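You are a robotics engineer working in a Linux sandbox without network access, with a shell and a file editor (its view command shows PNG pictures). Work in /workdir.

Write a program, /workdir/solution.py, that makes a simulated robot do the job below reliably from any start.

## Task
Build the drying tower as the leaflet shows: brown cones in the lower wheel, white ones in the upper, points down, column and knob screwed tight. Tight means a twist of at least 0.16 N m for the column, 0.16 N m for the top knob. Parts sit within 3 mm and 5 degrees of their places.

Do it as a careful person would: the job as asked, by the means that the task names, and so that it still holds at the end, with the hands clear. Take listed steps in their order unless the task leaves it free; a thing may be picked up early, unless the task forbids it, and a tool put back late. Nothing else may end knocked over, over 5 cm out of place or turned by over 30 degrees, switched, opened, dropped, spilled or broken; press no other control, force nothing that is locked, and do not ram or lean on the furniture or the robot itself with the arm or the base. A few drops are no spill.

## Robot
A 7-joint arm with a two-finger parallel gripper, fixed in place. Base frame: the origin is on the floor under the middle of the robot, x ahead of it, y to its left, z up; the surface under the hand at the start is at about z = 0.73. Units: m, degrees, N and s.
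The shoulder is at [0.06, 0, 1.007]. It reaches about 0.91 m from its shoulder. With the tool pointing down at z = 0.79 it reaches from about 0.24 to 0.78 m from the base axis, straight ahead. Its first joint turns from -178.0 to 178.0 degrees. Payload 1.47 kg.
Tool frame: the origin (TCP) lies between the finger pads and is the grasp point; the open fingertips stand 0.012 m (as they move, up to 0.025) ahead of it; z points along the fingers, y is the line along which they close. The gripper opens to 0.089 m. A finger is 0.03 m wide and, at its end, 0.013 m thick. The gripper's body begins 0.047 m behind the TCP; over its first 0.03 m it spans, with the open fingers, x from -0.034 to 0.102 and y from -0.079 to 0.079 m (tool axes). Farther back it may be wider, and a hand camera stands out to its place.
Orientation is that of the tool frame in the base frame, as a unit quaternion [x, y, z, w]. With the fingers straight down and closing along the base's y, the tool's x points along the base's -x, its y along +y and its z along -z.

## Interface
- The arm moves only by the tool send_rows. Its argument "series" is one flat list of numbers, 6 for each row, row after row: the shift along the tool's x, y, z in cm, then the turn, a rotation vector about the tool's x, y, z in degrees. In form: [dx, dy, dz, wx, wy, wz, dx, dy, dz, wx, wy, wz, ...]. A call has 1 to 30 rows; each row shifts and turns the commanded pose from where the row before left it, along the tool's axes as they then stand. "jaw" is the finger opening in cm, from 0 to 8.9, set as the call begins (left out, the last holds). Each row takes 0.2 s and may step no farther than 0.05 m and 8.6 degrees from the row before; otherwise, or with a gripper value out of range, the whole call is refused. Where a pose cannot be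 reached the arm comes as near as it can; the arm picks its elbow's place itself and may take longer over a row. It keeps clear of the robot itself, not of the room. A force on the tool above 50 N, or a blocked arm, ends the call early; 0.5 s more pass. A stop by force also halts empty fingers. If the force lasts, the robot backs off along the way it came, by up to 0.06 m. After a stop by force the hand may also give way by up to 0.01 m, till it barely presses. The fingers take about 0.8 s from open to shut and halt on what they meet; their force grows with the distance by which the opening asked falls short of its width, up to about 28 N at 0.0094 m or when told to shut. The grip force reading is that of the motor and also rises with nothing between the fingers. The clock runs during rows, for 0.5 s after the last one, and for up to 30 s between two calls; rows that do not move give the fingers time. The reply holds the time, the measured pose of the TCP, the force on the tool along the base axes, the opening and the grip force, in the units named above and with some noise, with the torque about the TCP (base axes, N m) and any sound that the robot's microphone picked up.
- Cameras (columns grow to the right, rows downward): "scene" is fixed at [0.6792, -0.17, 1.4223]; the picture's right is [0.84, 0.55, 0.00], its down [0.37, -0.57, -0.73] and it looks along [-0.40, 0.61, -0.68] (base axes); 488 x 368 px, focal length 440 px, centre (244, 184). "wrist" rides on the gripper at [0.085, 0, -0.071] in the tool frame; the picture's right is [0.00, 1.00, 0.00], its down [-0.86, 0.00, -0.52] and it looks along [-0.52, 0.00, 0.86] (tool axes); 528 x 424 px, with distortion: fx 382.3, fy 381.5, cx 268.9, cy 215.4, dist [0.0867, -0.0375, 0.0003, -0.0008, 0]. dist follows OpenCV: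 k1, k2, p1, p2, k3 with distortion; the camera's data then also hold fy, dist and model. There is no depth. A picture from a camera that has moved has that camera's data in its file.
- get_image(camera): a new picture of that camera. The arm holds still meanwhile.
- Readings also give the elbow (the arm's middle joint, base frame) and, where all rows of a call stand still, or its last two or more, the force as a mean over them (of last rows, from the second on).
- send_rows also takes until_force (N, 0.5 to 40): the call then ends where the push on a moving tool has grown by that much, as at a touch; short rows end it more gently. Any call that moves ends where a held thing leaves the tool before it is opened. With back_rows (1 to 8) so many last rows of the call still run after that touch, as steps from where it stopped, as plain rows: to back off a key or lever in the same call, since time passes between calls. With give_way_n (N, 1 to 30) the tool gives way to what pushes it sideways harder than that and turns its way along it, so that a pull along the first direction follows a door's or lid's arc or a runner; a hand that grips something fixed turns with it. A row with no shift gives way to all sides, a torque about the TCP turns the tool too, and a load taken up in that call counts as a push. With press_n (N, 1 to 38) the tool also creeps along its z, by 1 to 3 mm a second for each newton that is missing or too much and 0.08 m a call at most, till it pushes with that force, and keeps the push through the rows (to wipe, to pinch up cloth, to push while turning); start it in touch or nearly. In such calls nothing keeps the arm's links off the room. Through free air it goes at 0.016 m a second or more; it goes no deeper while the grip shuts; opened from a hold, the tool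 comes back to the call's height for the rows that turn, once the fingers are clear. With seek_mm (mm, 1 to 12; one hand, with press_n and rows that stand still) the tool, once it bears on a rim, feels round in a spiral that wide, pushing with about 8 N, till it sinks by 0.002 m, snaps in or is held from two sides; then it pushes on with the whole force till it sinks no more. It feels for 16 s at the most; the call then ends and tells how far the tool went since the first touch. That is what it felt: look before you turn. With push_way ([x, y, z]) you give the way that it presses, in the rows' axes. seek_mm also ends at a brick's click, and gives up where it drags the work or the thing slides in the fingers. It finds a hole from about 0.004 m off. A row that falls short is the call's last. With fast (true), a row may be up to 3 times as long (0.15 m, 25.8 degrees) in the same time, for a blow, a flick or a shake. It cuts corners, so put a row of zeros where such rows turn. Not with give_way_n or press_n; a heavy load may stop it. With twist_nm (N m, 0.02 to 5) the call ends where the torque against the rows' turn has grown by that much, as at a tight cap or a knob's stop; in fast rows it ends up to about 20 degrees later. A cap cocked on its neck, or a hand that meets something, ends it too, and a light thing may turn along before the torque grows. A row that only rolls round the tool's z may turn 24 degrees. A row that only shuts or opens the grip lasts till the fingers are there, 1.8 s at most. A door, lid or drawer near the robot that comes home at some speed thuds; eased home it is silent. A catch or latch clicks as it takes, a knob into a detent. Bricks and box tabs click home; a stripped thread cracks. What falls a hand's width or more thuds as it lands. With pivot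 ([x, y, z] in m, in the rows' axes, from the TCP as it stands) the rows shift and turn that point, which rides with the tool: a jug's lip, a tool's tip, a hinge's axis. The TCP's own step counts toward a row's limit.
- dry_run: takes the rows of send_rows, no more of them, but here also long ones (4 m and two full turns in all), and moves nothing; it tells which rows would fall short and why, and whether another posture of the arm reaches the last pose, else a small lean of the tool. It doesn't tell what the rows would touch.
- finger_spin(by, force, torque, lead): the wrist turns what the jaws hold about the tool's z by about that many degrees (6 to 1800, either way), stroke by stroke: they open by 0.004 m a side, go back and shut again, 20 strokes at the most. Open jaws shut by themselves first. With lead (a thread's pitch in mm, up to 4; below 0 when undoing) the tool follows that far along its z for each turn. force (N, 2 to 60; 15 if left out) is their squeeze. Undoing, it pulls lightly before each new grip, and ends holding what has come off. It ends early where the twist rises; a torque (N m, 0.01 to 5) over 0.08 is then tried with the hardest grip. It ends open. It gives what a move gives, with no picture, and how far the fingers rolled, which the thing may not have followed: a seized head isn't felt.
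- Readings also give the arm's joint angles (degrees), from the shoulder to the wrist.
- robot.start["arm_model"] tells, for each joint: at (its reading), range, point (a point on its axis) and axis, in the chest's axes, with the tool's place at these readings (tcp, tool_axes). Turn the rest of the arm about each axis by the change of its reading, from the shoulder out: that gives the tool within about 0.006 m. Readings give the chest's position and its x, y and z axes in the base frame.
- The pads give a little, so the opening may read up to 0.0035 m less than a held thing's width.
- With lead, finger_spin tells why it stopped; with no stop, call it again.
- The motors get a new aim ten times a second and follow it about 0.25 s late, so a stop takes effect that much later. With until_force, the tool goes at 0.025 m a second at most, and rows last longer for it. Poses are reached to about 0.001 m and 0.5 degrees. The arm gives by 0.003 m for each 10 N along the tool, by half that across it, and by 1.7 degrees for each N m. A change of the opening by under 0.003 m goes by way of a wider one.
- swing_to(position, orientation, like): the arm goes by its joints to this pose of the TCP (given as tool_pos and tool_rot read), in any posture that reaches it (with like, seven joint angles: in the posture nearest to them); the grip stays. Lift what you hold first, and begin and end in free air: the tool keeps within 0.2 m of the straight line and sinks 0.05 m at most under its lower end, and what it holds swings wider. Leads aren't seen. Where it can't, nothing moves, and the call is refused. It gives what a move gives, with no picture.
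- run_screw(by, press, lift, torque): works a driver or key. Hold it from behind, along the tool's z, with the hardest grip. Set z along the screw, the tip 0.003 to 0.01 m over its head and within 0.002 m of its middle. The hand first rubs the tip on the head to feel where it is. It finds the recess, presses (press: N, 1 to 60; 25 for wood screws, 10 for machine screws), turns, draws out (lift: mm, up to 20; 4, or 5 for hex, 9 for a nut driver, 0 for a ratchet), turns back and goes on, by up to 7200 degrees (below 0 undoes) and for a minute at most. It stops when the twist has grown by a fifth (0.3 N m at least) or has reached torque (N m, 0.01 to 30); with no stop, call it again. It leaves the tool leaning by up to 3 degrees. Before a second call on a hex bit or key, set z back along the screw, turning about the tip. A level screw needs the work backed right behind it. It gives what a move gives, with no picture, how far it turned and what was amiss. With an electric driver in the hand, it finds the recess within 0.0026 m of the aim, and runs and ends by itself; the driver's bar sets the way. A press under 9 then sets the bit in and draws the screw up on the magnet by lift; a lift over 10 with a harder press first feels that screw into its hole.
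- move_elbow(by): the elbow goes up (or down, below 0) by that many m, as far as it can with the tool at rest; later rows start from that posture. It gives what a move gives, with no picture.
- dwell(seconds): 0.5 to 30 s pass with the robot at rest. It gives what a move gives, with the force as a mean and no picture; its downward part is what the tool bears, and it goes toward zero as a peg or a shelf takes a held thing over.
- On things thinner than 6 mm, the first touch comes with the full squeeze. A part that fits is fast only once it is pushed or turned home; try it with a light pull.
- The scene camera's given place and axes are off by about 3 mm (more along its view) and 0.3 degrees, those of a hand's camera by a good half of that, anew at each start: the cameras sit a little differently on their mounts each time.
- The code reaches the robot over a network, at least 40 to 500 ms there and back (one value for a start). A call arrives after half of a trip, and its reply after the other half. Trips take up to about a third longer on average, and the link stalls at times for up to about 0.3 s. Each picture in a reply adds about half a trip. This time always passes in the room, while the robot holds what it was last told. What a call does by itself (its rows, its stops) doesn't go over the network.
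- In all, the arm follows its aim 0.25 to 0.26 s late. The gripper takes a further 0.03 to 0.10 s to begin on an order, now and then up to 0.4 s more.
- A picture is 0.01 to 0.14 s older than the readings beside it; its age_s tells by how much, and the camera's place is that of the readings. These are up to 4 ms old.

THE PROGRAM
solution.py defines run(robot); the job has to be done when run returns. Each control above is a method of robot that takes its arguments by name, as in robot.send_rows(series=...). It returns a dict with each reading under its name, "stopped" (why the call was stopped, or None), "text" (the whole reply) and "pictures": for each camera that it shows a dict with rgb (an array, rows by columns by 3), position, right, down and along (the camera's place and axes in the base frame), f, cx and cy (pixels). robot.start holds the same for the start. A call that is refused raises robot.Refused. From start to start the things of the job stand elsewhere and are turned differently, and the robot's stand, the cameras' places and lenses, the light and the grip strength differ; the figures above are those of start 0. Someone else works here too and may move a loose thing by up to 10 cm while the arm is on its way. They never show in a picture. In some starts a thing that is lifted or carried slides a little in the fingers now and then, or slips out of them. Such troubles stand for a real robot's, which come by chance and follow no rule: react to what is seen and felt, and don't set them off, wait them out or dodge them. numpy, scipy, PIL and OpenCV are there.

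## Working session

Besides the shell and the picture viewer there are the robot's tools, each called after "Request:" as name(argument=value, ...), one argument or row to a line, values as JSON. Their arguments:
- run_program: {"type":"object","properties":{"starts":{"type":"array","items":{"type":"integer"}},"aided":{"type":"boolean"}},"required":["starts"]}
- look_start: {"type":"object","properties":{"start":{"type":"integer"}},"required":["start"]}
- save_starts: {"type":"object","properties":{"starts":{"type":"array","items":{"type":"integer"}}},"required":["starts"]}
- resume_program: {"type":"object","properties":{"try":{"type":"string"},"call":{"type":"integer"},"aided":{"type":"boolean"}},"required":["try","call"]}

Start 0 reads:
time_s: 0.0
tool_pos: [0.1819, 0.315, 0.9859]
tool_rot: [0.0, 1.0, 0.0, 0.0]
force: [0.5, 0.3, 0.5]
moment: [0.03, -0.03, 0.02]
opening: 0.0889
grip_force: 0.0
joint angles: [69.8, -26.6, -0.9, 139.1, -0.4, 67.4, -110.8]
elbow: [0.0322, -0.0789, 1.292]
chest position: [-0.0002, 0.0001, 1.0068]
chest axes: [[1.0, 0.0002, 0.0], [-0.0002, 1.0, 0.0], [0.0, 0.0, 1.0]]
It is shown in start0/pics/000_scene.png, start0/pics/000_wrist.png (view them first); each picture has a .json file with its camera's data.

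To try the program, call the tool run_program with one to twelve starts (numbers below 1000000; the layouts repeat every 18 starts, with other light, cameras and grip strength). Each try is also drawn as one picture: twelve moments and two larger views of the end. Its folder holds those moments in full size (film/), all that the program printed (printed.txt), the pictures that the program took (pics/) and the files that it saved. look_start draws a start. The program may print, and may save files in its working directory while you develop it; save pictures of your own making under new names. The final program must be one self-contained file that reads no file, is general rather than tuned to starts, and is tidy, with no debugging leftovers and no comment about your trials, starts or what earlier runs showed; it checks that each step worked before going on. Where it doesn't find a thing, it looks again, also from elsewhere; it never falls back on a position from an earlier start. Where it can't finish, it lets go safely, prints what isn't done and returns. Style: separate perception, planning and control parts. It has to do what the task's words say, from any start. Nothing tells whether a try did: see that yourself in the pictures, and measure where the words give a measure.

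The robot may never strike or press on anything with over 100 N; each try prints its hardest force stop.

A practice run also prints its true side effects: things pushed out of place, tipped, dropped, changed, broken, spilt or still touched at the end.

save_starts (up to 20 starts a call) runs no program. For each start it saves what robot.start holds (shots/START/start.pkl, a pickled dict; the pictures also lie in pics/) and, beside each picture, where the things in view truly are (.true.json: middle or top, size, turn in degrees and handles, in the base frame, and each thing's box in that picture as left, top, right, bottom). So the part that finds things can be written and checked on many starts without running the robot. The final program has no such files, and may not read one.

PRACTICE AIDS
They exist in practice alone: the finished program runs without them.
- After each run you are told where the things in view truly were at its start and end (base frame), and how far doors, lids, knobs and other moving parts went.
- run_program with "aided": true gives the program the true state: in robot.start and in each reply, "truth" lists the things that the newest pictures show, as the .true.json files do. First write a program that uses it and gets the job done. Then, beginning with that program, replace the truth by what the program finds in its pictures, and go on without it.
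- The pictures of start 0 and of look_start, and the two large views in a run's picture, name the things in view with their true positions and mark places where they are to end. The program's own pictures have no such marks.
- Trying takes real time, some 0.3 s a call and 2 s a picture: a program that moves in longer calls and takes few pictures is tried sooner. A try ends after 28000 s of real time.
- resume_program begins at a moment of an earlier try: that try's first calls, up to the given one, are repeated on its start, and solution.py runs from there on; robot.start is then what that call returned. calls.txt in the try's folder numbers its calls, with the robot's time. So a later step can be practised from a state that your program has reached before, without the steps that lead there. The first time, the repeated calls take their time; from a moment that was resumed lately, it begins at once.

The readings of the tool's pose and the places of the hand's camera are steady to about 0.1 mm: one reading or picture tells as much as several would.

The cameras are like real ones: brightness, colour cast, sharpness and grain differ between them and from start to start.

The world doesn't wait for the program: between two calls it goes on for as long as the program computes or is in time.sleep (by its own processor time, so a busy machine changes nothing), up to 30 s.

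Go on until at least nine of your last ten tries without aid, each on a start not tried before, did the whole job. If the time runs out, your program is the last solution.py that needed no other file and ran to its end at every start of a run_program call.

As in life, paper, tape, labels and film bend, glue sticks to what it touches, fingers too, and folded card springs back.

```bash
cd /workdir; ls -laR . | head -50; cat start0/pics/*.json; nproc; free -g; python3 -c "import cv2, scipy, numpy; print(cv2.__version__, scipy.__version__, numpy.__version__)"
```

```text
.:
total 16
drwxr-xr-x  4 agent agent 4096 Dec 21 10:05 .
drwxr-xr-x 22 root  root  4096 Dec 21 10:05 ..
drwxr-xr-x  2 agent agent 4096 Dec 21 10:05 pics
drwxr-xr-x  3 agent agent 4096 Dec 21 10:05 start0

./pics:
total 8
drwxr-xr-x 2 agent agent 4096 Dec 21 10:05 .
drwxr-xr-x 4 agent agent 4096 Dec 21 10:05 ..

./start0:
total 12
drwxr-xr-x 3 agent agent 4096 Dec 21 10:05 .
drwxr-xr-x 4 agent agent 4096 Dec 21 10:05 ..
drwxr-xr-x 2 agent agent 4096 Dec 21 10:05 pics

./start0/pics:
total 560
drwxr-xr-x 2 agent agent   4096 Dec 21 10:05 .
drwxr-xr-x 3 agent agent   4096 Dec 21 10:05 ..
-rw-r--r-- 1 agent agent    195 Jan  1  1970 000_scene.json
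-rw-r--r-- 1 agent agent 277113 Jan  1  1970 000_scene.png
-rw-r--r-- 1 agent agent    274 Jan  1  1970 000_wrist.json
-rw-r--r-- 1 agent agent 277122 Jan  1  1970 000_wrist.png
{"position": [0.6792, -0.17, 1.4223], "right": [0.8365, 0.548, 0.0], "down": [0.3731, -0.5695, -0.7325], "along": [-0.4014, 0.6127, -0.6808], "f": 440.2, "cx": 244.0, "cy": 184.0, "age_s": 0.099}{"position": [0.0973, 0.3153, 1.0569], "right": [0.0004, 1.0, 0.0007], "down": [0.8566, -0.0008, 0.5159], "along": [0.5159, 0.0004, -0.8566], "f": 382.3, "cx": 268.9, "cy": 215.4, "fy": 381.5, "dist": [0.0867, -0.0375, 0.0003, -0.0008, 0], "model": "radial", "age_s": 0.125}2
               total        used        free      shared  buff/cache   available
Mem:               3           0           3           0           0           3
Swap:              0           0           0
4.12.0 1.16.1 2.3.5
```

View /workdir/start0/pics/000_scene.png

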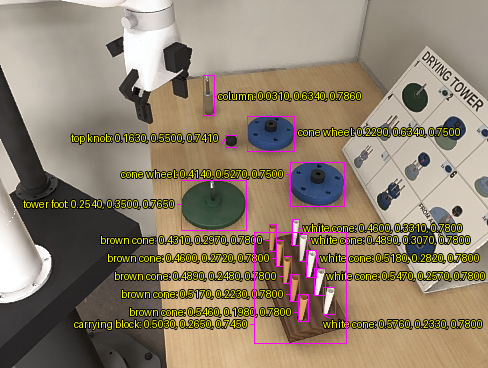

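View /workdir/start0/pics/000_wrist.png

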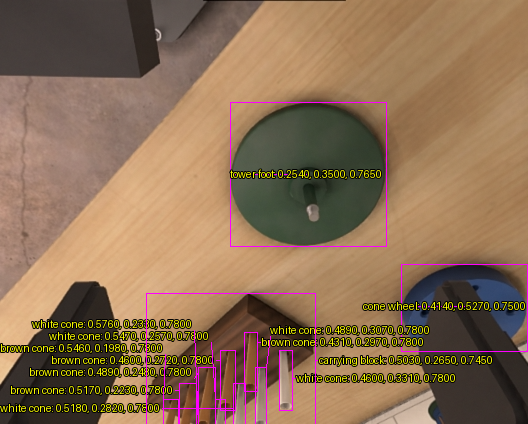

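Request:
save_starts(
  starts=[0,1,2,3,4,5,6,7,8,9,10,11,12,13,14,15,16,17],
)

```text
shots/0: start.pkl, pics/000_scene.true.json, pics/000_wrist.true.json
shots/1: start.pkl, pics/000_scene.true.json, pics/000_wrist.true.json
shots/2: start.pkl, pics/000_scene.true.json, pics/000_wrist.true.json
shots/3: start.pkl, pics/000_scene.true.json, pics/000_wrist.true.json
shots/4: start.pkl, pics/000_scene.true.json, pics/000_wrist.true.json
shots/5: start.pkl, pics/000_scene.true.json, pics/000_wrist.true.json
shots/6: start.pkl, pics/000_scene.true.json, pics/000_wrist.true.json
shots/7: start.pkl, pics/000_scene.true.json, pics/000_wrist.true.json
shots/8: start.pkl, pics/000_scene.true.json, pics/000_wrist.true.json
shots/9: start.pkl, pics/000_scene.true.json, pics/000_wrist.true.json
shots/10: start.pkl, pics/000_scene.true.json, pics/000_wrist.true.json
shots/11: start.pkl, pics/000_scene.true.json, pics/000_wrist.true.json
shots/12: start.pkl, pics/000_scene.true.json, pics/000_wrist.true.json
shots/13: start.pkl, pics/000_scene.true.json, pics/000_wrist.true.json
shots/14: start.pkl, pics/000_scene.true.json, pics/000_wrist.true.json
shots/15: start.pkl, pics/000_scene.true.json, pics/000_wrist.true.json
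shots/16: start.pkl, pics/000_scene.true.json, pics/000_wrist.true.json
shots/17: start.pkl, pics/000_scene.true.json, pics/000_wrist.true.json
```

Request:
look_start(
  start=1,
)

```text
time_s: 0.0
tool_pos: [0.1554, 0.4996, 0.9895]
tool_rot: [0.0, 1.0, 0.0, 0.0]
force: [0.1, -0.3, -0.2]
moment: [0.02, 0.01, 0.01]
opening: 0.0886
grip_force: 0.1
joint angles: [78.6, 6.6, 0.7, 105.2, -0.1, 68.1, -100.8]
elbow: [0.075, 0.0812, 1.2924]
chest position: [0.0001, 0.0002, 1.007]
chest axes: [[1.0, 0.0, 0.0], [0.0, 1.0, 0.0], [0.0, 0.0, 1.0]]
pictures: runs/002_start1/pics/000_scene.png, runs/002_start1/pics/000_wrist.png
```

```bash
cd /workdir; ls -R shots/0 runs; python3 -c "
import pickle,json
d=pickle.load(open('shots/0/start.pkl','rb'))
for k,v in d.items():
    if k!='pictures': print(k,':',v)
for c,p in d['pictures'].items():
    print(c,{k:(v if k!='rgb' else v.shape) for k,v in p.items()})
"; cat shots/0/pics/000_scene.true.json; echo; cat shots/0/pics/000_wrist.true.json
```

```text
runs:
002_start1

runs/002_start1:
pics

runs/002_start1/pics:
000_scene.json
000_scene.png
000_wrist.json
000_wrist.png

shots/0:
pics
start.pkl

shots/0/pics:
000_scene.json
000_scene.png
000_scene.true.json
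000_wrist.json
000_wrist.png
000_wrist.true.json
stopped : None
text : time_s: 0.0
tool_pos: [0.1819, 0.315, 0.9859]
tool_rot: [0.0, 1.0, 0.0, 0.0]
force: [0.5, 0.3, 0.5]
moment: [0.03, -0.03, 0.02]
opening: 0.0889
grip_force: 0.0
joint angles: [69.8, -26.6, -0.9, 139.1, -0.4, 67.4, -110.8]
elbow: [0.0322, -0.0789, 1.292]
chest position: [-0.0002, 0.0001, 1.0068]
chest axes: [[1.0, 0.0002, 0.0], [-0.0002, 1.0, 0.0], [0.0, 0.0, 1.0]]
time_s : 0.0
tool_pos : [0.1819, 0.315, 0.9859]
tool_rot : [0.0, 1.0, 0.0, 0.0]
force : [0.5, 0.3, 0.5]
moment : [0.03, -0.03, 0.02]
opening : 0.0889
grip_force : 0.0
joint angles : [69.8, -26.6, -0.9, 139.1, -0.4, 67.4, -110.8]
elbow : [0.0322, -0.0789, 1.292]
chest position : [-0.0002, 0.0001, 1.0068]
chest axes : [[1.0, 0.0002, 0.0], [-0.0002, 1.0, 0.0], [0.0, 0.0, 1.0]]
arm_model : {'at': [69.81, -26.56, -0.85, 139.13, -0.41, 67.43, -110.81], 'range': [[-175.0, 175.0], [-116.0, 118.0], [-175.0, 175.0], [-3.0, 181.0], [-175.0, 175.0], [-95.0, 178.0], [-175.0, 175.0]], 'point': [[0.06, 0.0, 0.0], [0.06, 0.0, 0.0], [0.0148, -0.123, 0.2621], [0.0317, -0.0792, 0.2855], [0.1551, 0.2441, 0.2257], [0.1551, 0.2441, 0.2257], [0.1821, 0.3151, 0.1287]], 'axis': [[0.0, 0.0, 1.0], [-0.9385, 0.3452, 0.0], [-0.1544, -0.4197, 0.8944], [-0.9338, 0.3576, 0.0067], [0.3279, 0.8633, -0.3838], [-0.9349, 0.355, 0.0], [0.0, 0.0, -1.0]], 'slides': [False, False, False, False, False, False, False], 'tcp': [0.1821, 0.3151, -0.0211], 'tool_axes': [[-1.0, -0.0002, 0.0], [-0.0002, 1.0, 0.0], [0.0, 0.0, -1.0]]}
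scene {'position': array([ 0.6792, -0.17  ,  1.4223]), 'right': array([0.8365, 0.548 , 0.    ]), 'down': array([ 0.3731, -0.5695, -0.7325]), 'along': array([-0.4014,  0.6127, -0.6808]), 'f': 440.2, 'cx': 244.0, 'cy': 184.0, 'age_s': 0.099, 'rgb': (368, 488, 3)}
wrist {'position': array([0.0973, 0.3153, 1.0569]), 'right': array([4.e-04, 1.e+00, 7.e-04]), 'down': array([ 8.566e-01, -8.000e-04,  5.159e-01]), 'along': array([ 5.159e-01,  4.000e-04, -8.566e-01]), 'f': 382.3, 'cx': 268.9, 'cy': 215.4, 'fy': 381.5, 'dist': array([ 0.0867, -0.0375,  0.0003, -0.0008,  0.    ]), 'model': 'radial', 'age_s': 0.125, 'rgb': (424, 528, 3)}
{"time_s": 0.0, "things": [{"name": "tower foot", "centre": [0.254, 0.35, 0.765], "size": [0.14, 0.14, 0.071], "yaw": -80.0, "tilt": 0, "foot_top_z": [0.73, 0.801], "box": [181, 180, 246, 230]}, {"name": "cone wheel", "centre": [0.414, 0.527, 0.75], "size": [0.12, 0.12, 0.04], "yaw": -33.0, "tilt": 0, "foot_top_z": [0.73, 0.77], "box": [290, 162, 344, 206]}, {"name": "cone wheel", "centre": [0.229, 0.634, 0.75], "size": [0.12, 0.12, 0.04], "yaw": -43.0, "tilt": 0, "foot_top_z": [0.73, 0.77], "box": [247, 116, 294, 151]}, {"name": "brown cone", "centre": [0.431, 0.297, 0.78], "size": [0.012, 0.012, 0.084], "yaw": -41.0, "tilt": 0, "foot_top_z": [0.738, 0.822], "box": [269, 224, 276, 251]}, {"name": "brown cone", "centre": [0.46, 0.272, 0.78], "size": [0.012, 0.012, 0.084], "yaw": -41.0, "tilt": 0, "foot_top_z": [0.738, 0.822], "box": [276, 240, 283, 266]}, {"name": "brown cone", "centre": [0.489, 0.248, 0.78], "size": [0.012, 0.012, 0.084], "yaw": -41.0, "tilt": 0, "foot_top_z": [0.738, 0.822], "box": [283, 256, 291, 283]}, {"name": "brown cone", "centre": [0.517, 0.223, 0.78], "size": [0.012, 0.012, 0.084], "yaw": -41.0, "tilt": 0, "foot_top_z": [0.738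, 0.822], "box": [290, 274, 299, 301]}, {"name": "brown cone", "centre": [0.546, 0.198, 0.78], "size": [0.012, 0.012, 0.084], "yaw": -41.0, "tilt": 0, "foot_top_z": [0.738, 0.822], "box": [298, 294, 308, 321]}, {"name": "white cone", "centre": [0.46, 0.331, 0.78], "size": [0.012, 0.012, 0.084], "yaw": -41.0, "tilt": 0, "foot_top_z": [0.738, 0.822], "box": [292, 219, 299, 245]}, {"name": "white cone", "centre": [0.489, 0.307, 0.78], "size": [0.012, 0.012, 0.084], "yaw": -41.0, "tilt": 0, "foot_top_z": [0.738, 0.822], "box": [299, 234, 307, 261]}, {"name": "white cone", "centre": [0.518, 0.282, 0.78], "size": [0.012, 0.012, 0.084], "yaw": -41.0, "tilt": 0, "foot_top_z": [0.738, 0.822], "box": [306, 250, 316, 277]}, {"name": "white cone", "centre": [0.547, 0.257, 0.78], "size": [0.012, 0.012, 0.084], "yaw": -41.0, "tilt": 0, "foot_top_z": [0.738, 0.822], "box": [314, 268, 325, 295]}, {"name": "white cone", "centre": [0.576, 0.233, 0.78], "size": [0.012, 0.012, 0.084], "yaw": -41.0, "tilt": 0, "foot_top_z": [0.738, 0.822], "box": [323, 287, 335, 314]}, {"name": "column", "centre": [0.031, 0.634, 0.786], "size": [0.026, 0.026, 0.113], "yaw": -31.0, "tilt": 0, "foot_top_z": [0.73, 0.843], "box": [203, 75, 214, 115]}, {"name": "top knob", "centre": [0.163, 0.55, 0.741], "size": [0.03, 0.03, 0.023], "yaw": -73.0, "tilt": 0, "foot_top_z": [0.73, 0.753], "box": [225, 135, 237, 147]}, {"name": "carrying block", "centre": [0.503, 0.265, 0.745], "size": [0.198, 0.098, 0.03], "yaw": -41.0, "tilt": 0, "foot_top_z": [0.73, 0.76], "box": [254, 232, 346, 343]}]}
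{"time_s": 0.0, "things": [{"name": "tower foot", "centre": [0.254, 0.35, 0.765], "size": [0.14, 0.14, 0.071], "yaw": -80.0, "tilt": 0, "foot_top_z": [0.73, 0.801], "box": [230, 102, 386, 246]}, {"name": "cone wheel", "centre": [0.414, 0.527, 0.75], "size": [0.12, 0.12, 0.04], "yaw": -33.0, "tilt": 0, "foot_top_z": [0.73, 0.77], "box": [401, 264, 527, 351]}, {"name": "cone wheel", "centre": [0.229, 0.634, 0.75], "size": [0.12, 0.12, 0.04], "yaw": -43.0, "tilt": 0, "foot_top_z": [0.73, 0.77]}, {"name": "brown cone", "centre": [0.431, 0.297, 0.78], "size": [0.012, 0.012, 0.084], "yaw": -41.0, "tilt": 0, "foot_top_z": [0.738, 0.822], "box": [244, 332, 257, 391]}, {"name": "brown cone", "centre": [0.46, 0.272, 0.78], "size": [0.012, 0.012, 0.084], "yaw": -41.0, "tilt": 0, "foot_top_z": [0.738, 0.822], "box": [220, 350, 235, 410]}, {"name": "brown cone", "centre": [0.489, 0.248, 0.78], "size": [0.012, 0.012, 0.084], "yaw": -41.0, "tilt": 0, "foot_top_z": [0.738, 0.822], "box": [198, 367, 215, 428]}, {"name": "brown cone", "centre": [0.517, 0.223, 0.78], "size": [0.012, 0.012, 0.084], "yaw": -41.0, "tilt": 0, "foot_top_z": [0.738, 0.822], "box": [179, 383, 196, 431]}, {"name": "brown cone", "centre": [0.546, 0.198, 0.78], "size": [0.012, 0.012, 0.084], "yaw": -41.0, "tilt": 0, "foot_top_z": [0.738, 0.822], "box": [163, 399, 178, 432]}, {"name": "white cone", "centre": [0.46, 0.331, 0.78], "size": [0.012, 0.012, 0.084], "yaw": -41.0, "tilt": 0, "foot_top_z": [0.738, 0.822], "box": [279, 350, 292, 410]}, {"name": "white cone", "centre": [0.489, 0.307, 0.78], "size": [0.012, 0.012, 0.084], "yaw": -41.0, "tilt": 0, "foot_top_z": [0.738, 0.822], "box": [255, 367, 266, 427]}, {"name": "white cone", "centre": [0.518, 0.282, 0.78], "size": [0.012, 0.012, 0.084], "yaw": -41.0, "tilt":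 0, "foot_top_z": [0.738, 0.822], "box": [233, 383, 245, 431]}, {"name": "white cone", "centre": [0.547, 0.257, 0.78], "size": [0.012, 0.012, 0.084], "yaw": -41.0, "tilt": 0, "foot_top_z": [0.738, 0.822], "box": [215, 399, 225, 431]}, {"name": "white cone", "centre": [0.576, 0.233, 0.78], "size": [0.012, 0.012, 0.084], "yaw": -41.0, "tilt": 0, "foot_top_z": [0.738, 0.822], "box": [198, 427, 206, 431]}, {"name": "column", "centre": [0.031, 0.634, 0.786], "size": [0.026, 0.026, 0.113], "yaw": -31.0, "tilt": 0, "foot_top_z": [0.73, 0.843]}, {"name": "top knob", "centre": [0.163, 0.55, 0.741], "size": [0.03, 0.03, 0.023], "yaw": -73.0, "tilt": 0, "foot_top_z": [0.73, 0.753]}, {"name": "carrying block", "centre": [0.503, 0.265, 0.745], "size": [0.198, 0.098, 0.03], "yaw": -41.0, "tilt": 0, "foot_top_z": [0.73, 0.76], "box": [146, 293, 315, 432]}]}
```

```bash
cd /workdir; mkdir -p tmp; python3 -c "
from PIL import Image
for k in range(2):
    W=Image.new('RGB',(488*3,368*3))
    for i in range(9):
        W.paste(Image.open(f'shots/{k*9+i}/pics/000_scene.png'),((i%3)*488,(i//3)*368))
    W.save(f'tmp/scenes{k}.png')
im=Image.open('shots/0/pics/000_scene.png'); im.resize((488*3,368*3),Image.LANCZOS).save('tmp/s0.png')
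"
```

```text
(no output)
```

View /workdir/tmp/s0.png

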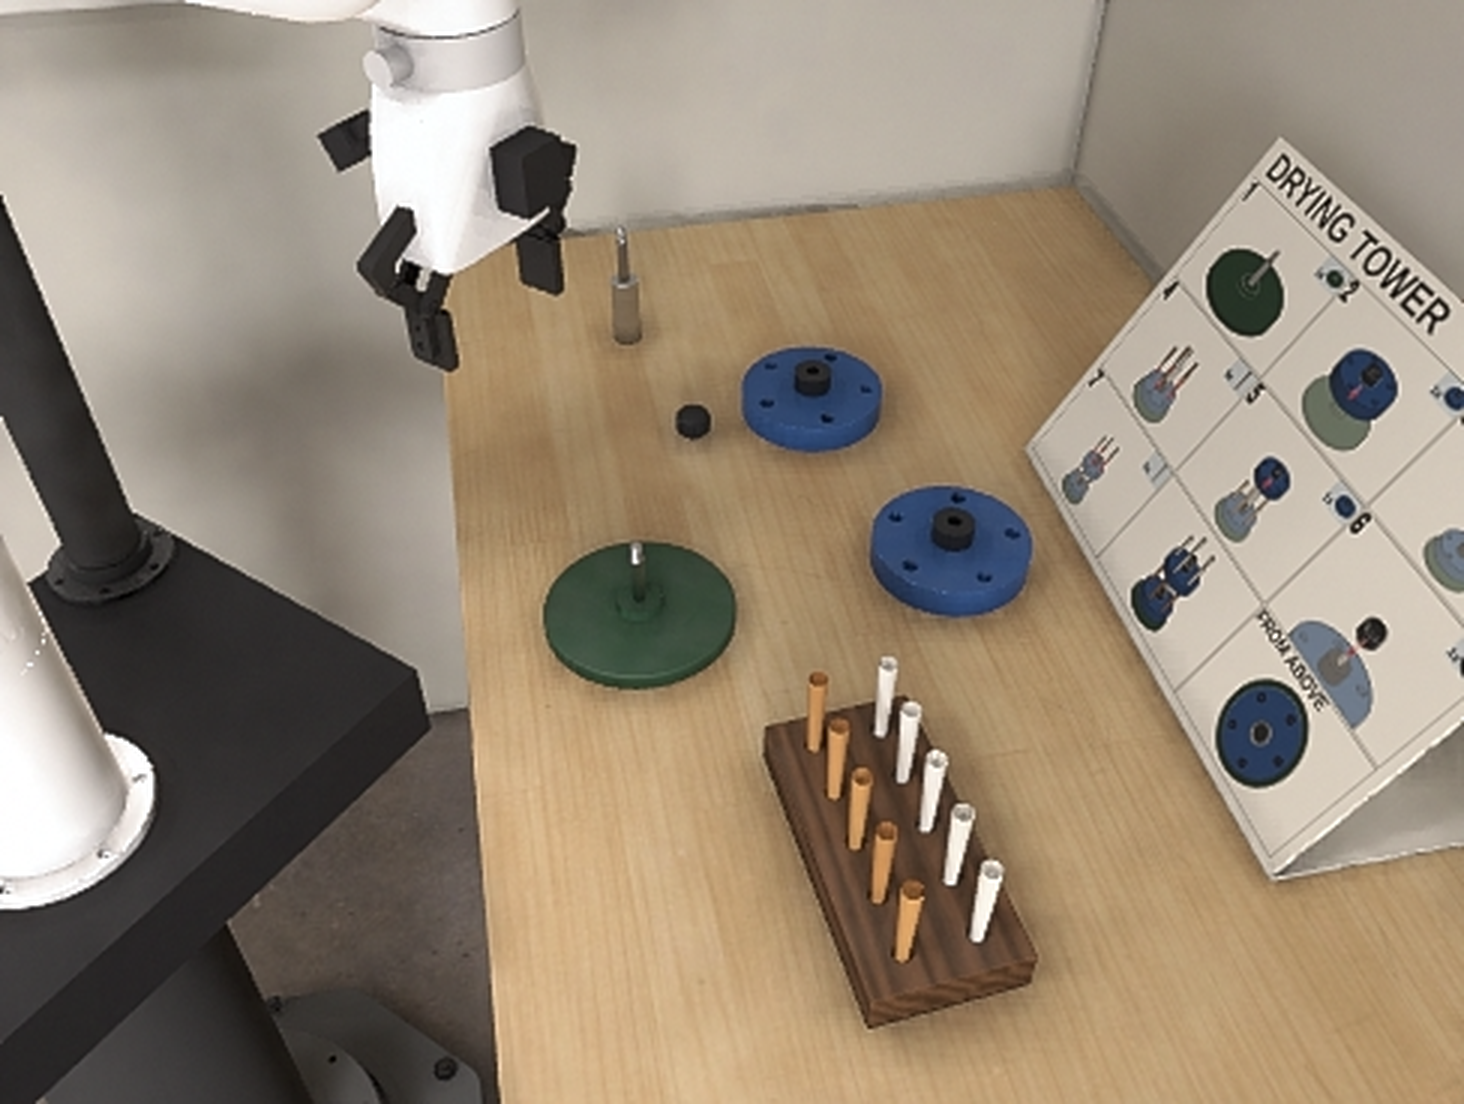

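View /workdir/tmp/scenes0.png

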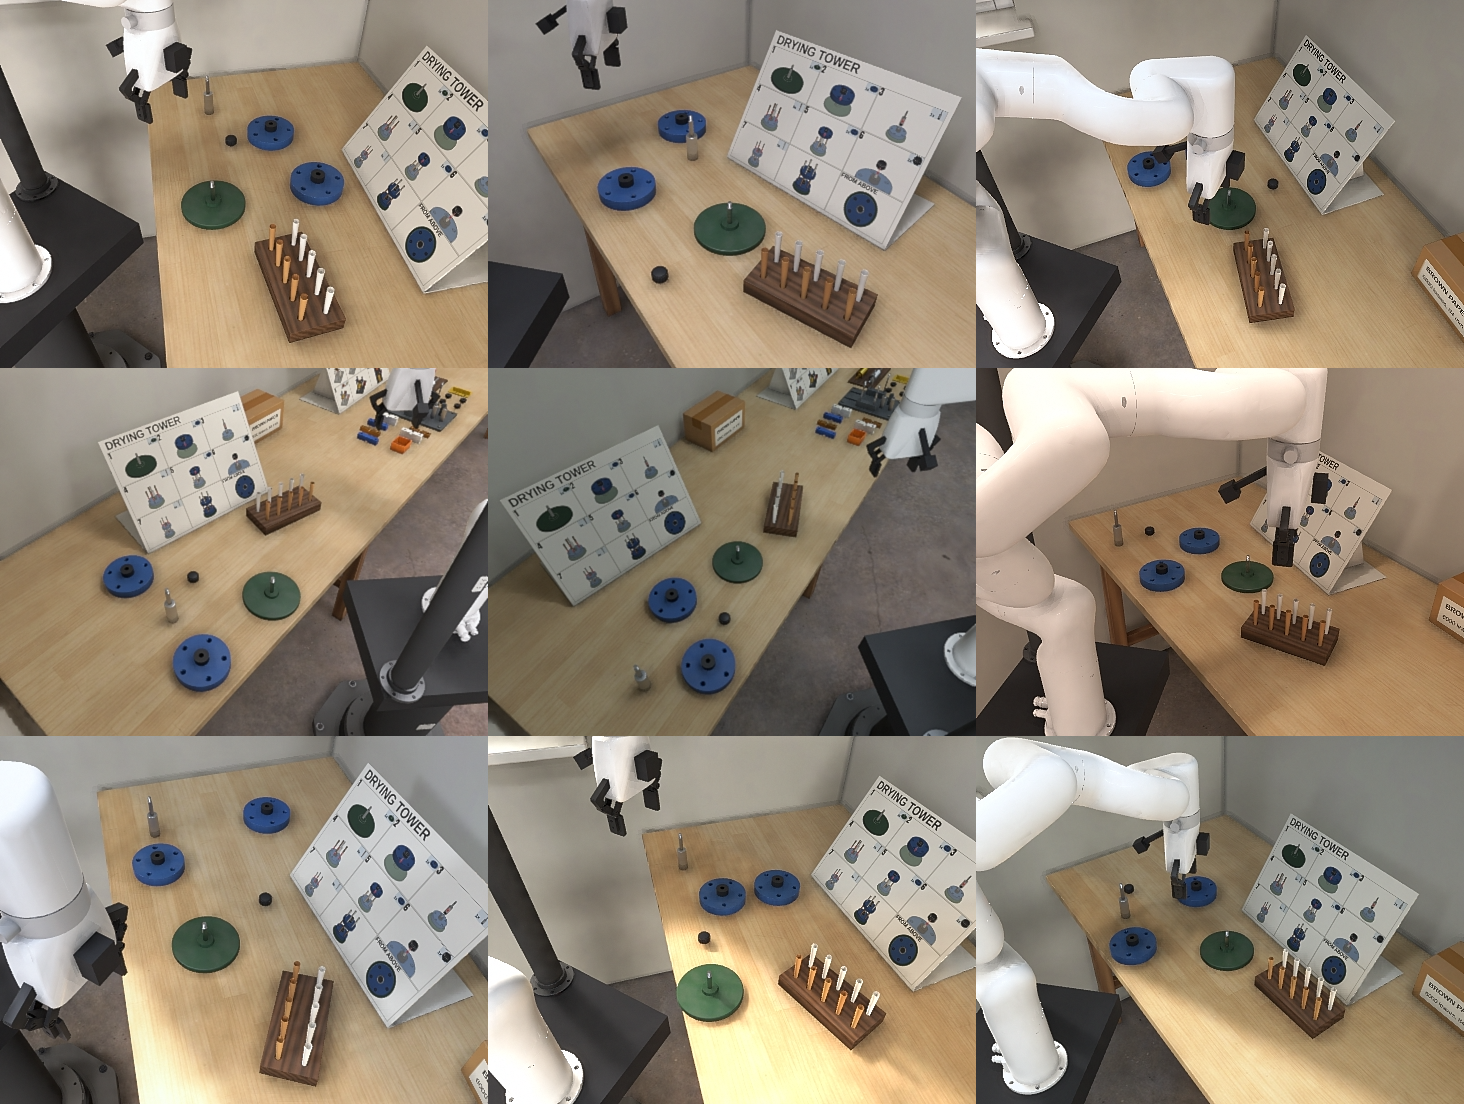

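View /workdir/tmp/scenes1.png

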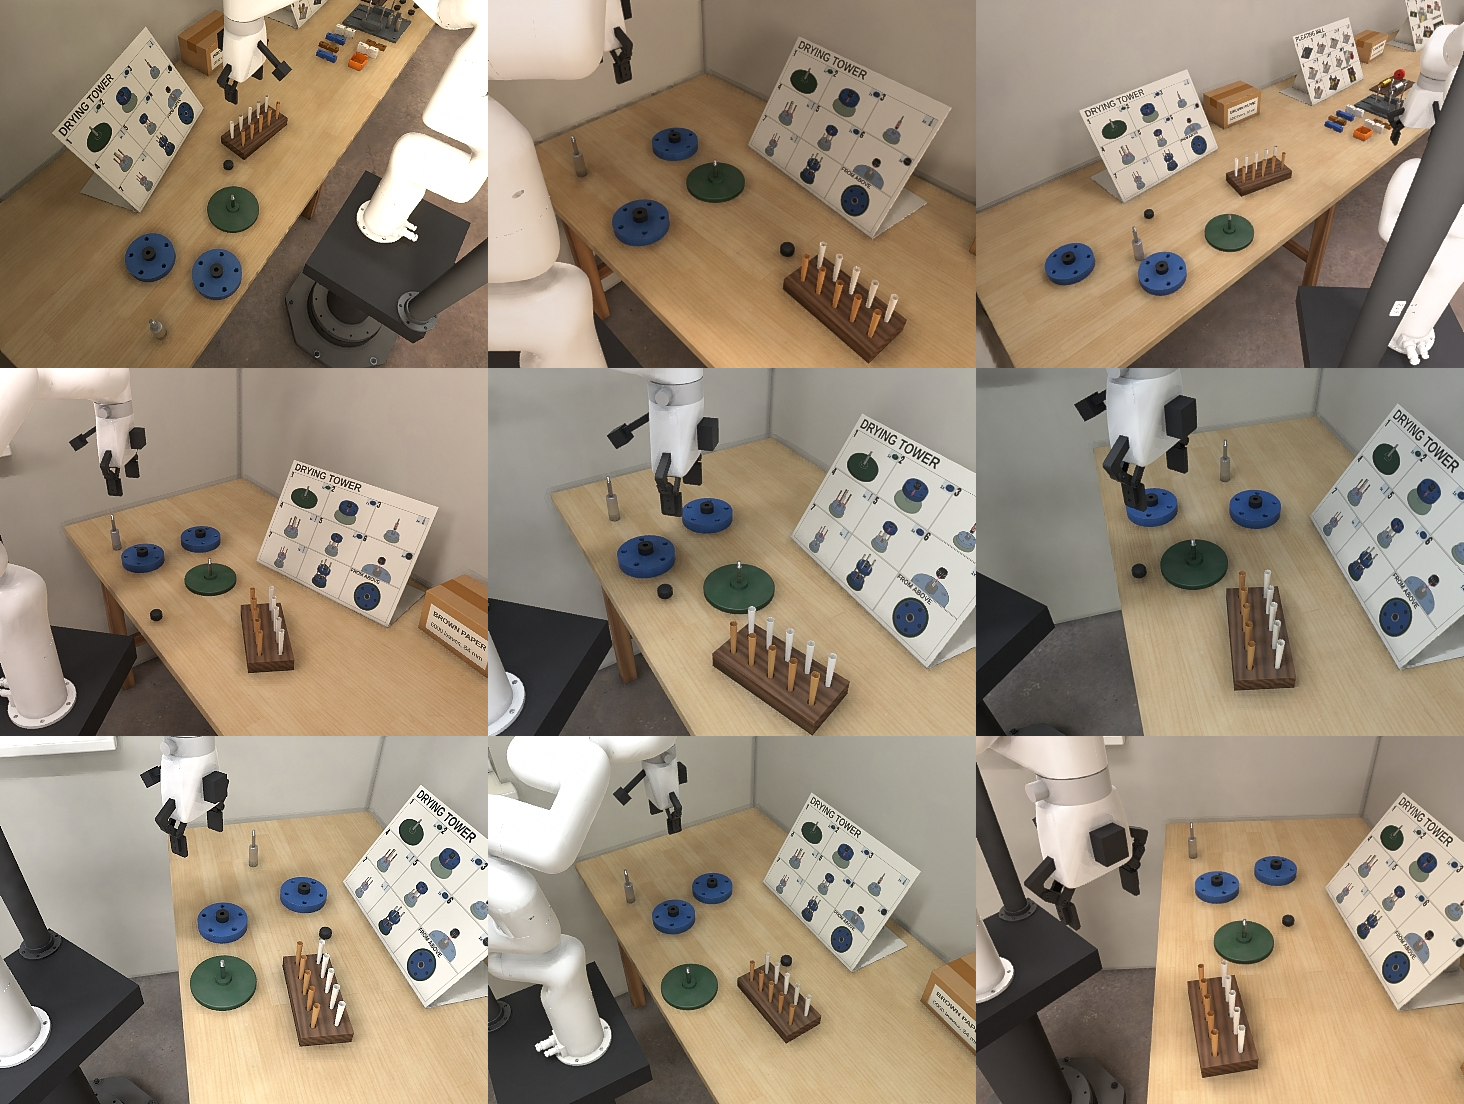

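```bash
cd /workdir; cat > tmp/lay.py <<'E'
import pickle,json,numpy as np
import sys
for s in range(18):
    d=pickle.load(open(f'shots/{s}/start.pkl','rb'))
    t=json.load(open(f'shots/{s}/pics/000_scene.true.json'))['things']
    sc=d['pictures']['scene']
    print(s,'tool',d['tool_pos'],d['tool_rot'],'chest',d['chest position'],'cam',sc['position'],sc['f'],sc['rgb'].shape, d['pictures']['wrist']['f'], d['pictures']['wrist']['rgb'].shape, d['joint angles'])
    for x in t:
        if 'cone' in x['name'] and 'wheel' not in x['name']: continue
        c=x['centre']
        print('    ',x['name'],c,'r=%.3f'%np.hypot(c[0]-.06,c[1]),x['size'],x['yaw'],x['foot_top_z'], 'box' in x)
E
python3 tmp/lay.py
```

```text
0 tool [0.1819, 0.315, 0.9859] [0.0, 1.0, 0.0, 0.0] chest [-0.0002, 0.0001, 1.0068] cam [ 0.6792 -0.17    1.4223] 440.2 (368, 488, 3) 382.3 (424, 528, 3) [69.8, -26.6, -0.9, 139.1, -0.4, 67.4, -110.8]
     tower foot [0.254, 0.35, 0.765] r=0.400 [0.14, 0.14, 0.071] -80.0 [0.73, 0.801] True
     cone wheel [0.414, 0.527, 0.75] r=0.635 [0.12, 0.12, 0.04] -33.0 [0.73, 0.77] True
     cone wheel [0.229, 0.634, 0.75] r=0.656 [0.12, 0.12, 0.04] -43.0 [0.73, 0.77] True
     column [0.031, 0.634, 0.786] r=0.635 [0.026, 0.026, 0.113] -31.0 [0.73, 0.843] True
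     top knob [0.163, 0.55, 0.741] r=0.560 [0.03, 0.03, 0.023] -73.0 [0.73, 0.753] True
     carrying block [0.503, 0.265, 0.745] r=0.516 [0.198, 0.098, 0.03] -41.0 [0.73, 0.76] True
1 tool [0.1554, 0.4996, 0.9895] [0.0, 1.0, 0.0, 0.0] chest [0.0001, 0.0002, 1.007] cam [ 0.5728 -0.3144  1.4111] 505.5 (368, 488, 3) 382.3 (424, 528, 3) [78.6, 6.6, 0.7, 105.2, -0.1, 68.1, -100.8]
     tower foot [0.422, 0.397, 0.765] r=0.537 [0.14, 0.14, 0.071] 44.0 [0.73, 0.801] True
     cone wheel [0.186, 0.464, 0.75] r=0.481 [0.12, 0.12, 0.04] -124.0 [0.73, 0.77] True
     cone wheel [0.23, 0.728, 0.75] r=0.748 [0.12, 0.12, 0.04] 163.0 [0.73, 0.77] True
     column [0.288, 0.616, 0.786] r=0.657 [0.026, 0.026, 0.113] -71.0 [0.73, 0.843] True
     top knob [0.329, 0.248, 0.741] r=0.366 [0.03, 0.03, 0.023] -8.0 [0.73, 0.753] True
2 tool [0.3951, 0.2411, 1.0406] [0.0, 1.0, 0.0, 0.0] chest [-0.0002, 0.0001, 1.007] cam [ 0.6431 -0.3384  1.7238] 505.5 (368, 488, 3) 382.3 (424, 528, 3) [46.4, -13.0, -9.6, 118.3, -2.2, 74.6, -142.3]
     tower foot [0.338, 0.488, 0.765] r=0.562 [0.14, 0.14, 0.071] -110.0 [0.73, 0.801] True
     cone wheel [0.08, 0.537, 0.75] r=0.537 [0.12, 0.12, 0.04] -38.0 [0.73, 0.77] True
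     top knob [0.42, 0.607, 0.741] r=0.706 [0.03, 0.03, 0.023] 95.0 [0.73, 0.753] True
     carrying block [0.488, 0.307, 0.745] r=0.527 [0.198, 0.098, 0.03] -59.0 [0.73, 0.76] True
3 tool [0.4663, 0.0573, 0.99] [0.0, 1.0, 0.0, 0.0] chest [-0.0, -0.0001, 1.0072] cam [-0.447   0.5193  1.5261] 407.6 (368, 488, 3) 382.3 (424, 528, 3) [88.4, -38.5, -65.3, 123.8, -35.4, 77.3, -142.3]
     tower foot [0.138, 0.406, 0.765] r=0.413 [0.14, 0.14, 0.071] 21.0 [0.73, 0.801] True
     cone wheel [-0.03, 0.572, 0.75] r=0.579 [0.12, 0.12, 0.04] -164.0 [0.73, 0.77] True
     cone wheel [0.217, 0.752, 0.75] r=0.768 [0.12, 0.12, 0.04] -132.0 [0.73, 0.77] True
     column [0.09, 0.639, 0.786] r=0.640 [0.026, 0.026, 0.113] -30.0 [0.73, 0.843] True
     top knob [0.202, 0.593, 0.741] r=0.610 [0.03, 0.03, 0.023] -70.0 [0.73, 0.753] True
     carrying block [0.435, 0.334, 0.745] r=0.502 [0.198, 0.098, 0.03] -61.0 [0.73, 0.76] True
4 tool [0.454, 0.0902, 0.9917] [0.0, 1.0, 0.0, 0.0] chest [0.0, 0.0, 1.0071] cam [-0.1612  0.5983  1.5478] 370.1 (368, 488, 3) 382.3 (424, 528, 3) [93.5, -41.2, -64.3, 124.4, -37.2, 79.1, -135.7]
     tower foot [0.441, 0.466, 0.765] r=0.602 [0.14, 0.14, 0.071] 100.0 [0.73, 0.801] True
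     cone wheel [0.161, 0.589, 0.75] r=0.598 [0.12, 0.12, 0.04] 156.0 [0.73, 0.77] True
     cone wheel [0.349, 0.652, 0.75] r=0.713 [0.12, 0.12, 0.04] 64.0 [0.73, 0.77] True
     column [0.147, 0.732, 0.786] r=0.737 [0.026, 0.026, 0.113] -46.0 [0.73, 0.843] True
     top knob [0.271, 0.533, 0.741] r=0.573 [0.03, 0.03, 0.023] 119.0 [0.73, 0.753] True
     carrying block [0.608, 0.286, 0.745] r=0.618 [0.198, 0.098, 0.03] -23.0 [0.73, 0.76] True
5 tool [0.3973, 0.1415, 1.0825] [0.0, 1.0, 0.0, 0.0] chest [-0.0, 0.0, 1.0073] cam [ 0.4344 -0.573   1.4923] 505.5 (368, 488, 3) 382.3 (424, 528, 3) [74.6, -30.3, -39.1, 118.8, -18.6, 85.9, -139.0]
     tower foot [0.284, 0.549, 0.765] r=0.593 [0.14, 0.14, 0.071] -69.0 [0.73, 0.801] True
     cone wheel [0.063, 0.5, 0.75] r=0.500 [0.12, 0.12, 0.04] 110.0 [0.73, 0.77] True
     cone wheel [0.117, 0.7, 0.75] r=0.702 [0.12, 0.12, 0.04] 29.0 [0.73, 0.77] True
     column [-0.118, 0.651, 0.786] r=0.675 [0.026, 0.026, 0.113] -61.0 [0.73, 0.843] True
     top knob [-0.047, 0.728, 0.741] r=0.736 [0.03, 0.03, 0.023] 102.0 [0.73, 0.753] True
     carrying block [0.415, 0.327, 0.745] r=0.483 [0.198, 0.098, 0.03] -16.0 [0.73, 0.76] True
6 tool [0.461, 0.0215, 1.0681] [0.0, 1.0, 0.0, 0.0] chest [-0.0001, -0.0001, 1.007] cam [ 0.7603 -0.1494  1.5559] 505.5 (368, 488, 3) 382.3 (424, 528, 3) [83.6, -39.7, -58.1, 113.8, -32.8, 89.9, -147.3]
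     tower foot [0.386, 0.357, 0.765] r=0.483 [0.14, 0.14, 0.071] 91.0 [0.73, 0.801] True
     cone wheel [0.169, 0.493, 0.75] r=0.505 [0.12, 0.12, 0.04] 136.0 [0.73, 0.77] True
     cone wheel [0.3, 0.781, 0.75] r=0.817 [0.12, 0.12, 0.04] 171.0 [0.73, 0.77] True
     column [0.089, 0.586, 0.786] r=0.587 [0.026, 0.026, 0.113] -15.0 [0.73, 0.843] True
     top knob [0.436, 0.521, 0.741] r=0.643 [0.03, 0.03, 0.023] -65.0 [0.73, 0.753] True
     carrying block [0.633, 0.279, 0.745] r=0.637 [0.198, 0.098, 0.03] -74.0 [0.73, 0.76] True
7 tool [0.0195, 0.3765, 1.064] [0.0, 1.0, 0.0, -0.001] chest [0.0, -0.0, 1.0068] cam [ 0.4883 -0.1147  1.4501] 415.8 (368, 488, 3) 382.3 (424, 528, 3) [95.3, -19.5, 0.6, 120.6, 0.3, 78.9, -84.2]
     tower foot [0.203, 0.311, 0.765] r=0.342 [0.14, 0.14, 0.071] -74.0 [0.73, 0.801] True
     cone wheel [0.079, 0.577, 0.75] r=0.577 [0.12, 0.12, 0.04] -126.0 [0.73, 0.77] True
     cone wheel [0.186, 0.679, 0.75] r=0.691 [0.12, 0.12, 0.04] -133.0 [0.73, 0.77] True
     column [-0.086, 0.641, 0.786] r=0.657 [0.026, 0.026, 0.113] -67.0 [0.73, 0.843] True
     top knob [0.115, 0.43, 0.741] r=0.434 [0.03, 0.03, 0.023] 38.0 [0.73, 0.753] True
8 tool [0.2961, 0.3672, 0.979] [0.0, 1.0, 0.0, 0.0] chest [-0.0001, 0.0, 1.007] cam [ 0.5378 -0.522   1.6426] 505.5 (368, 488, 3) 382.3 (424, 528, 3) [55.7, -6.6, 1.5, 122.3, 0.2, 64.4, -122.9]
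     tower foot [0.385, 0.415, 0.765] r=0.527 [0.14, 0.14, 0.071] 49.0 [0.73, 0.801] True
     cone wheel [0.145, 0.382, 0.75] r=0.391 [0.12, 0.12, 0.04] -85.0 [0.73, 0.77] True
     cone wheel [0.256, 0.64, 0.75] r=0.669 [0.12, 0.12, 0.04] 178.0 [0.73, 0.77] True
     column [0.082, 0.507, 0.786] r=0.507 [0.026, 0.026, 0.113] -13.0 [0.73, 0.843] True
     top knob [0.057, 0.617, 0.741] r=0.617 [0.03, 0.03, 0.023] -85.0 [0.73, 0.753] True
     carrying block [0.576, 0.281, 0.745] r=0.588 [0.198, 0.098, 0.03] -43.0 [0.73, 0.76] True
9 tool [0.4596, 0.0538, 1.038] [0.001, 1.0, 0.0, 0.0] chest [-0.0001, 0.0, 1.0071] cam [0.0836 0.5898 1.6153] 371.8 (368, 488, 3) 382.3 (424, 528, 3) [90.5, -43.1, -60.7, 117.9, -36.6, 87.4, -139.9]
     tower foot [0.401, 0.189, 0.765] r=0.390 [0.14, 0.14, 0.071] -89.0 [0.73, 0.801] True
     cone wheel [0.324, 0.361, 0.75] r=0.447 [0.12, 0.12, 0.04] -67.0 [0.73, 0.77] True
     cone wheel [0.485, 0.421, 0.75] r=0.598 [0.12, 0.12, 0.04] 179.0 [0.73, 0.77] True
     column [0.345, 0.54, 0.786] r=0.611 [0.026, 0.026, 0.113] -128.0 [0.73, 0.843] True
     top knob [0.497, 0.082, 0.741] r=0.445 [0.03, 0.03, 0.023] 119.0 [0.73, 0.753] True
     carrying block [0.508, -0.071, 0.745] r=0.454 [0.198, 0.098, 0.03] -98.0 [0.73, 0.76] True
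10 tool [0.3912, 0.3635, 1.0577] [0.0, 1.0, 0.0, 0.0] chest [0.0001, 0.0, 1.0071] cam [-0.0082 -0.3772  1.4469] 469.5 (368, 488, 3) 382.3 (424, 528, 3) [47.4, 2.4, 0.3, 99.2, 0.0, 78.4, -132.3]
     tower foot [0.568, 0.272, 0.765] r=0.576 [0.14, 0.14, 0.071] 14.0 [0.73, 0.801] True
     cone wheel [0.356, 0.276, 0.75] r=0.405 [0.12, 0.12, 0.04] -43.0 [0.73, 0.77] True
     cone wheel [0.592, 0.455, 0.75] r=0.700 [0.12, 0.12, 0.04] -82.0 [0.73, 0.77] True
     column [0.356, 0.525, 0.786] r=0.603 [0.026, 0.026, 0.113] -73.0 [0.73, 0.843] True
     top knob [0.522, 0.007, 0.741] r=0.462 [0.03, 0.03, 0.023] -62.0 [0.73, 0.753] True
11 tool [0.4568, -0.0877, 0.9833] [0.0, 1.0, 0.0, 0.0] chest [0.0, 0.0, 1.007] cam [-0.4206  0.3867  1.5201] 385.1 (368, 488, 3) 382.3 (424, 528, 3) [-44.0, -14.6, 29.0, 127.5, 7.7, 65.5, 161.0]
     tower foot [0.343, 0.388, 0.765] r=0.480 [0.14, 0.14, 0.071] -118.0 [0.73, 0.801] True
     cone wheel [0.189, 0.553, 0.75] r=0.568 [0.12, 0.12, 0.04] 135.0 [0.73, 0.77] True
     cone wheel [0.21, 0.794, 0.75] r=0.808 [0.12, 0.12, 0.04] -71.0 [0.73, 0.77] True
     column [0.246, 0.624, 0.786] r=0.651 [0.026, 0.026, 0.113] -58.0 [0.73, 0.843] True
     top knob [0.401, 0.626, 0.741] r=0.713 [0.03, 0.03, 0.023] 44.0 [0.73, 0.753] True
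12 tool [0.1234, 0.3572, 1.0616] [0.0, 1.0, 0.0, 0.0] chest [-0.0001, -0.0, 1.0071] cam [ 0.5788 -0.6021  1.5153] 505.5 (368, 488, 3) 382.3 (424, 528, 3) [80.0, -22.6, -0.1, 123.6, 0.0, 79.0, -100.0]
     tower foot [0.275, 0.481, 0.765] r=0.527 [0.14, 0.14, 0.071] 148.0 [0.73, 0.801] True
     cone wheel [0.064, 0.537, 0.75] r=0.537 [0.12, 0.12, 0.04] 134.0 [0.73, 0.77] True
     cone wheel [0.197, 0.671, 0.75] r=0.685 [0.12, 0.12, 0.04] -64.0 [0.73, 0.77] True
     column [-0.039, 0.59, 0.786] r=0.598 [0.026, 0.026, 0.113] -37.0 [0.73, 0.843] True
     top knob [0.187, 0.3, 0.741] r=0.326 [0.03, 0.03, 0.023] -9.0 [0.73, 0.753] True
13 tool [0.2985, 0.279, 0.9899] [0.0, 1.0, 0.0, 0.0] chest [-0.0001, 0.0001, 1.007] cam [ 0.5394 -0.3572  1.374 ] 499.3 (368, 488, 3) 382.3 (424, 528, 3) [48.8, -20.7, 0.6, 133.8, 0.2, 66.9, -130.7]
     tower foot [0.369, 0.369, 0.765] r=0.481 [0.14, 0.14, 0.071] 39.0 [0.73, 0.801] True
     cone wheel [0.158, 0.413, 0.75] r=0.424 [0.12, 0.12, 0.04] -21.0 [0.73, 0.77] True
     cone wheel [0.236, 0.598, 0.75] r=0.623 [0.12, 0.12, 0.04] -43.0 [0.73, 0.77] True
     column [0.022, 0.547, 0.786] r=0.548 [0.026, 0.026, 0.113] -43.0 [0.73, 0.843] True
     top knob [0.235, 0.316, 0.741] r=0.361 [0.03, 0.03, 0.023] -171.0 [0.73, 0.753] True
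     carrying block [0.482, 0.171, 0.745] r=0.455 [0.198, 0.098, 0.03] -27.0 [0.73, 0.76] True
14 tool [0.4036, 0.28, 1.0614] [0.0, 1.0, 0.0, 0.0] chest [0.0002, -0.0, 1.007] cam [ 0.7249 -0.1291  1.4058] 466.5 (368, 488, 3) 382.3 (424, 528, 3) [39.3, -7.1, -0.1, 109.2, 0.0, 77.9, -140.8]
     tower foot [0.342, 0.452, 0.765] r=0.533 [0.14, 0.14, 0.071] -46.0 [0.73, 0.801] True
     cone wheel [0.16, 0.562, 0.75] r=0.571 [0.12, 0.12, 0.04] -135.0 [0.73, 0.77] True
     cone wheel [0.376, 0.672, 0.75] r=0.743 [0.12, 0.12, 0.04] 37.0 [0.73, 0.77] True
     column [0.248, 0.761, 0.786] r=0.784 [0.026, 0.026, 0.113] -69.0 [0.73, 0.843] True
     top knob [0.259, 0.374, 0.741] r=0.424 [0.03, 0.03, 0.023] -125.0 [0.73, 0.753] True
     carrying block [0.538, 0.343, 0.745] r=0.588 [0.198, 0.098, 0.03] -58.0 [0.73, 0.76] True
15 tool [0.2248, 0.3684, 1.042] [0.0, 1.0, 0.0, 0.0] chest [0.0, 0.0, 1.0069] cam [ 0.6497 -0.0954  1.4202] 412.4 (368, 488, 3) 382.3 (424, 528, 3) [67.0, -14.6, -1.0, 119.8, -0.3, 74.8, -113.9]
     tower foot [0.297, 0.327, 0.765] r=0.404 [0.14, 0.14, 0.071] -42.0 [0.73, 0.801] True
     cone wheel [0.191, 0.466, 0.75] r=0.484 [0.12, 0.12, 0.04] -89.0 [0.73, 0.77] True
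     cone wheel [0.3, 0.669, 0.75] r=0.711 [0.12, 0.12, 0.04] 13.0 [0.73, 0.77] True
     column [0.11, 0.72, 0.786] r=0.722 [0.026, 0.026, 0.113] -61.0 [0.73, 0.843] True
     top knob [0.411, 0.574, 0.741] r=0.673 [0.03, 0.03, 0.023] -59.0 [0.73, 0.753] True
     carrying block [0.476, 0.396, 0.745] r=0.574 [0.198, 0.098, 0.03] -50.0 [0.73, 0.76] True
16 tool [0.4025, 0.2285, 1.0805] [0.0, 1.0, 0.0, 0.0] chest [-0.0001, 0.0002, 1.0069] cam [ 0.0205 -0.7187  1.6975] 505.5 (368, 488, 3) 382.3 (424, 528, 3) [52.0, -13.6, -15.9, 111.9, -3.7, 81.2, -142.9]
     tower foot [0.336, 0.023, 0.765] r=0.277 [0.14, 0.14, 0.071] -173.0 [0.73, 0.801] True
     cone wheel [0.411, 0.265, 0.75] r=0.440 [0.12, 0.12, 0.04] 94.0 [0.73, 0.77] True
     cone wheel [0.564, 0.319, 0.75] r=0.596 [0.12, 0.12, 0.04] -7.0 [0.73, 0.77] True
     column [0.337, 0.404, 0.786] r=0.490 [0.026, 0.026, 0.113] -106.0 [0.73, 0.843] True
     top knob [0.585, -0.034, 0.741] r=0.526 [0.03, 0.03, 0.023] -31.0 [0.73, 0.753] True
17 tool [0.4148, 0.1085, 1.0627] [0.0, 1.0, 0.0, 0.0] chest [-0.0001, -0.0002, 1.0069] cam [ 0.8274 -0.1285  1.3999] 424.4 (368, 488, 3) 382.3 (424, 528, 3) [88.6, -41.0, -50.9, 120.1, -30.7, 88.8, -133.6]
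     tower foot [0.391, 0.458, 0.765] r=0.565 [0.14, 0.14, 0.071] -128.0 [0.73, 0.801] True
     cone wheel [0.205, 0.575, 0.75] r=0.593 [0.12, 0.12, 0.04] 47.0 [0.73, 0.77] True
     cone wheel [0.276, 0.745, 0.75] r=0.776 [0.12, 0.12, 0.04] -120.0 [0.73, 0.77] True
     column [0.033, 0.66, 0.786] r=0.661 [0.026, 0.026, 0.113] -79.0 [0.73, 0.843] True
     top knob [0.43, 0.582, 0.741] r=0.690 [0.03, 0.03, 0.023] -152.0 [0.73, 0.753] True
     carrying block [0.503, 0.245, 0.745] r=0.506 [0.198, 0.098, 0.03] -39.0 [0.73, 0.76] True
```

View /workdir/runs/002_start1/pics/000_scene.png

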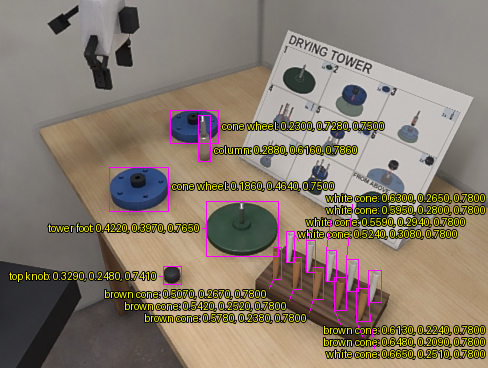

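```bash
cd /workdir; cat > tmp/a.py <<'E'
import pickle,numpy as np
d=pickle.load(open('shots/0/start.pkl','rb'))
c=d['pictures']['scene']
def hit(u,v,z):
    r=c['along']+c['right']*(u-c['cx'])/c['f']+c['down']*(v-c['cy'])/c['f']
    return c['position']+r*(z-c['position'][2])/r[2]
print(hit(1025/3,452/3,.73),hit(1275/3,880/3,.73))
for z in (.9,.95,1.0): print(hit(1280/3,138/3,z))
E
python3 tmp/a.py
cat > solution.py <<'E'
import numpy as np
from scipy.spatial.transform import Rotation as Rot
def ori(yaw,tilt=0):
    return Rot.from_euler('z',yaw,degrees=True)*Rot.from_euler('y',-tilt,degrees=True)*Rot.from_quat([0,1,0,0])
CAM=np.array([.085,0,-.071]); AL=np.array([-.516,0,.8566])
def look(robot,p,dist,yaw,tilt):
    R=ori(yaw,tilt)
    pos=np.array(p)-R.apply(AL)*dist-R.apply(CAM)
    try:
        r=robot.swing_to(position=[float(x) for x in pos],orientation=[float(x) for x in R.as_quat()])
        print(r['text'])
        r=robot.get_image(camera='wrist')
        print(r['text'])
    except robot.Refused as e:
        print('refused',e)
def run(robot):
    look(robot,[0.60,0.52,0.86],0.42,48,25)
    look(robot,[0.60,0.52,0.86],0.30,48,25)
E
```

```text
[0.40900457 0.69066154 0.73      ] [0.70745983 0.38896851 0.73      ]
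[0.48095161 1.00924015 0.9       ]
[0.49993001 0.89635099 0.95      ]
[0.51890841 0.78346184 1.        ]
```

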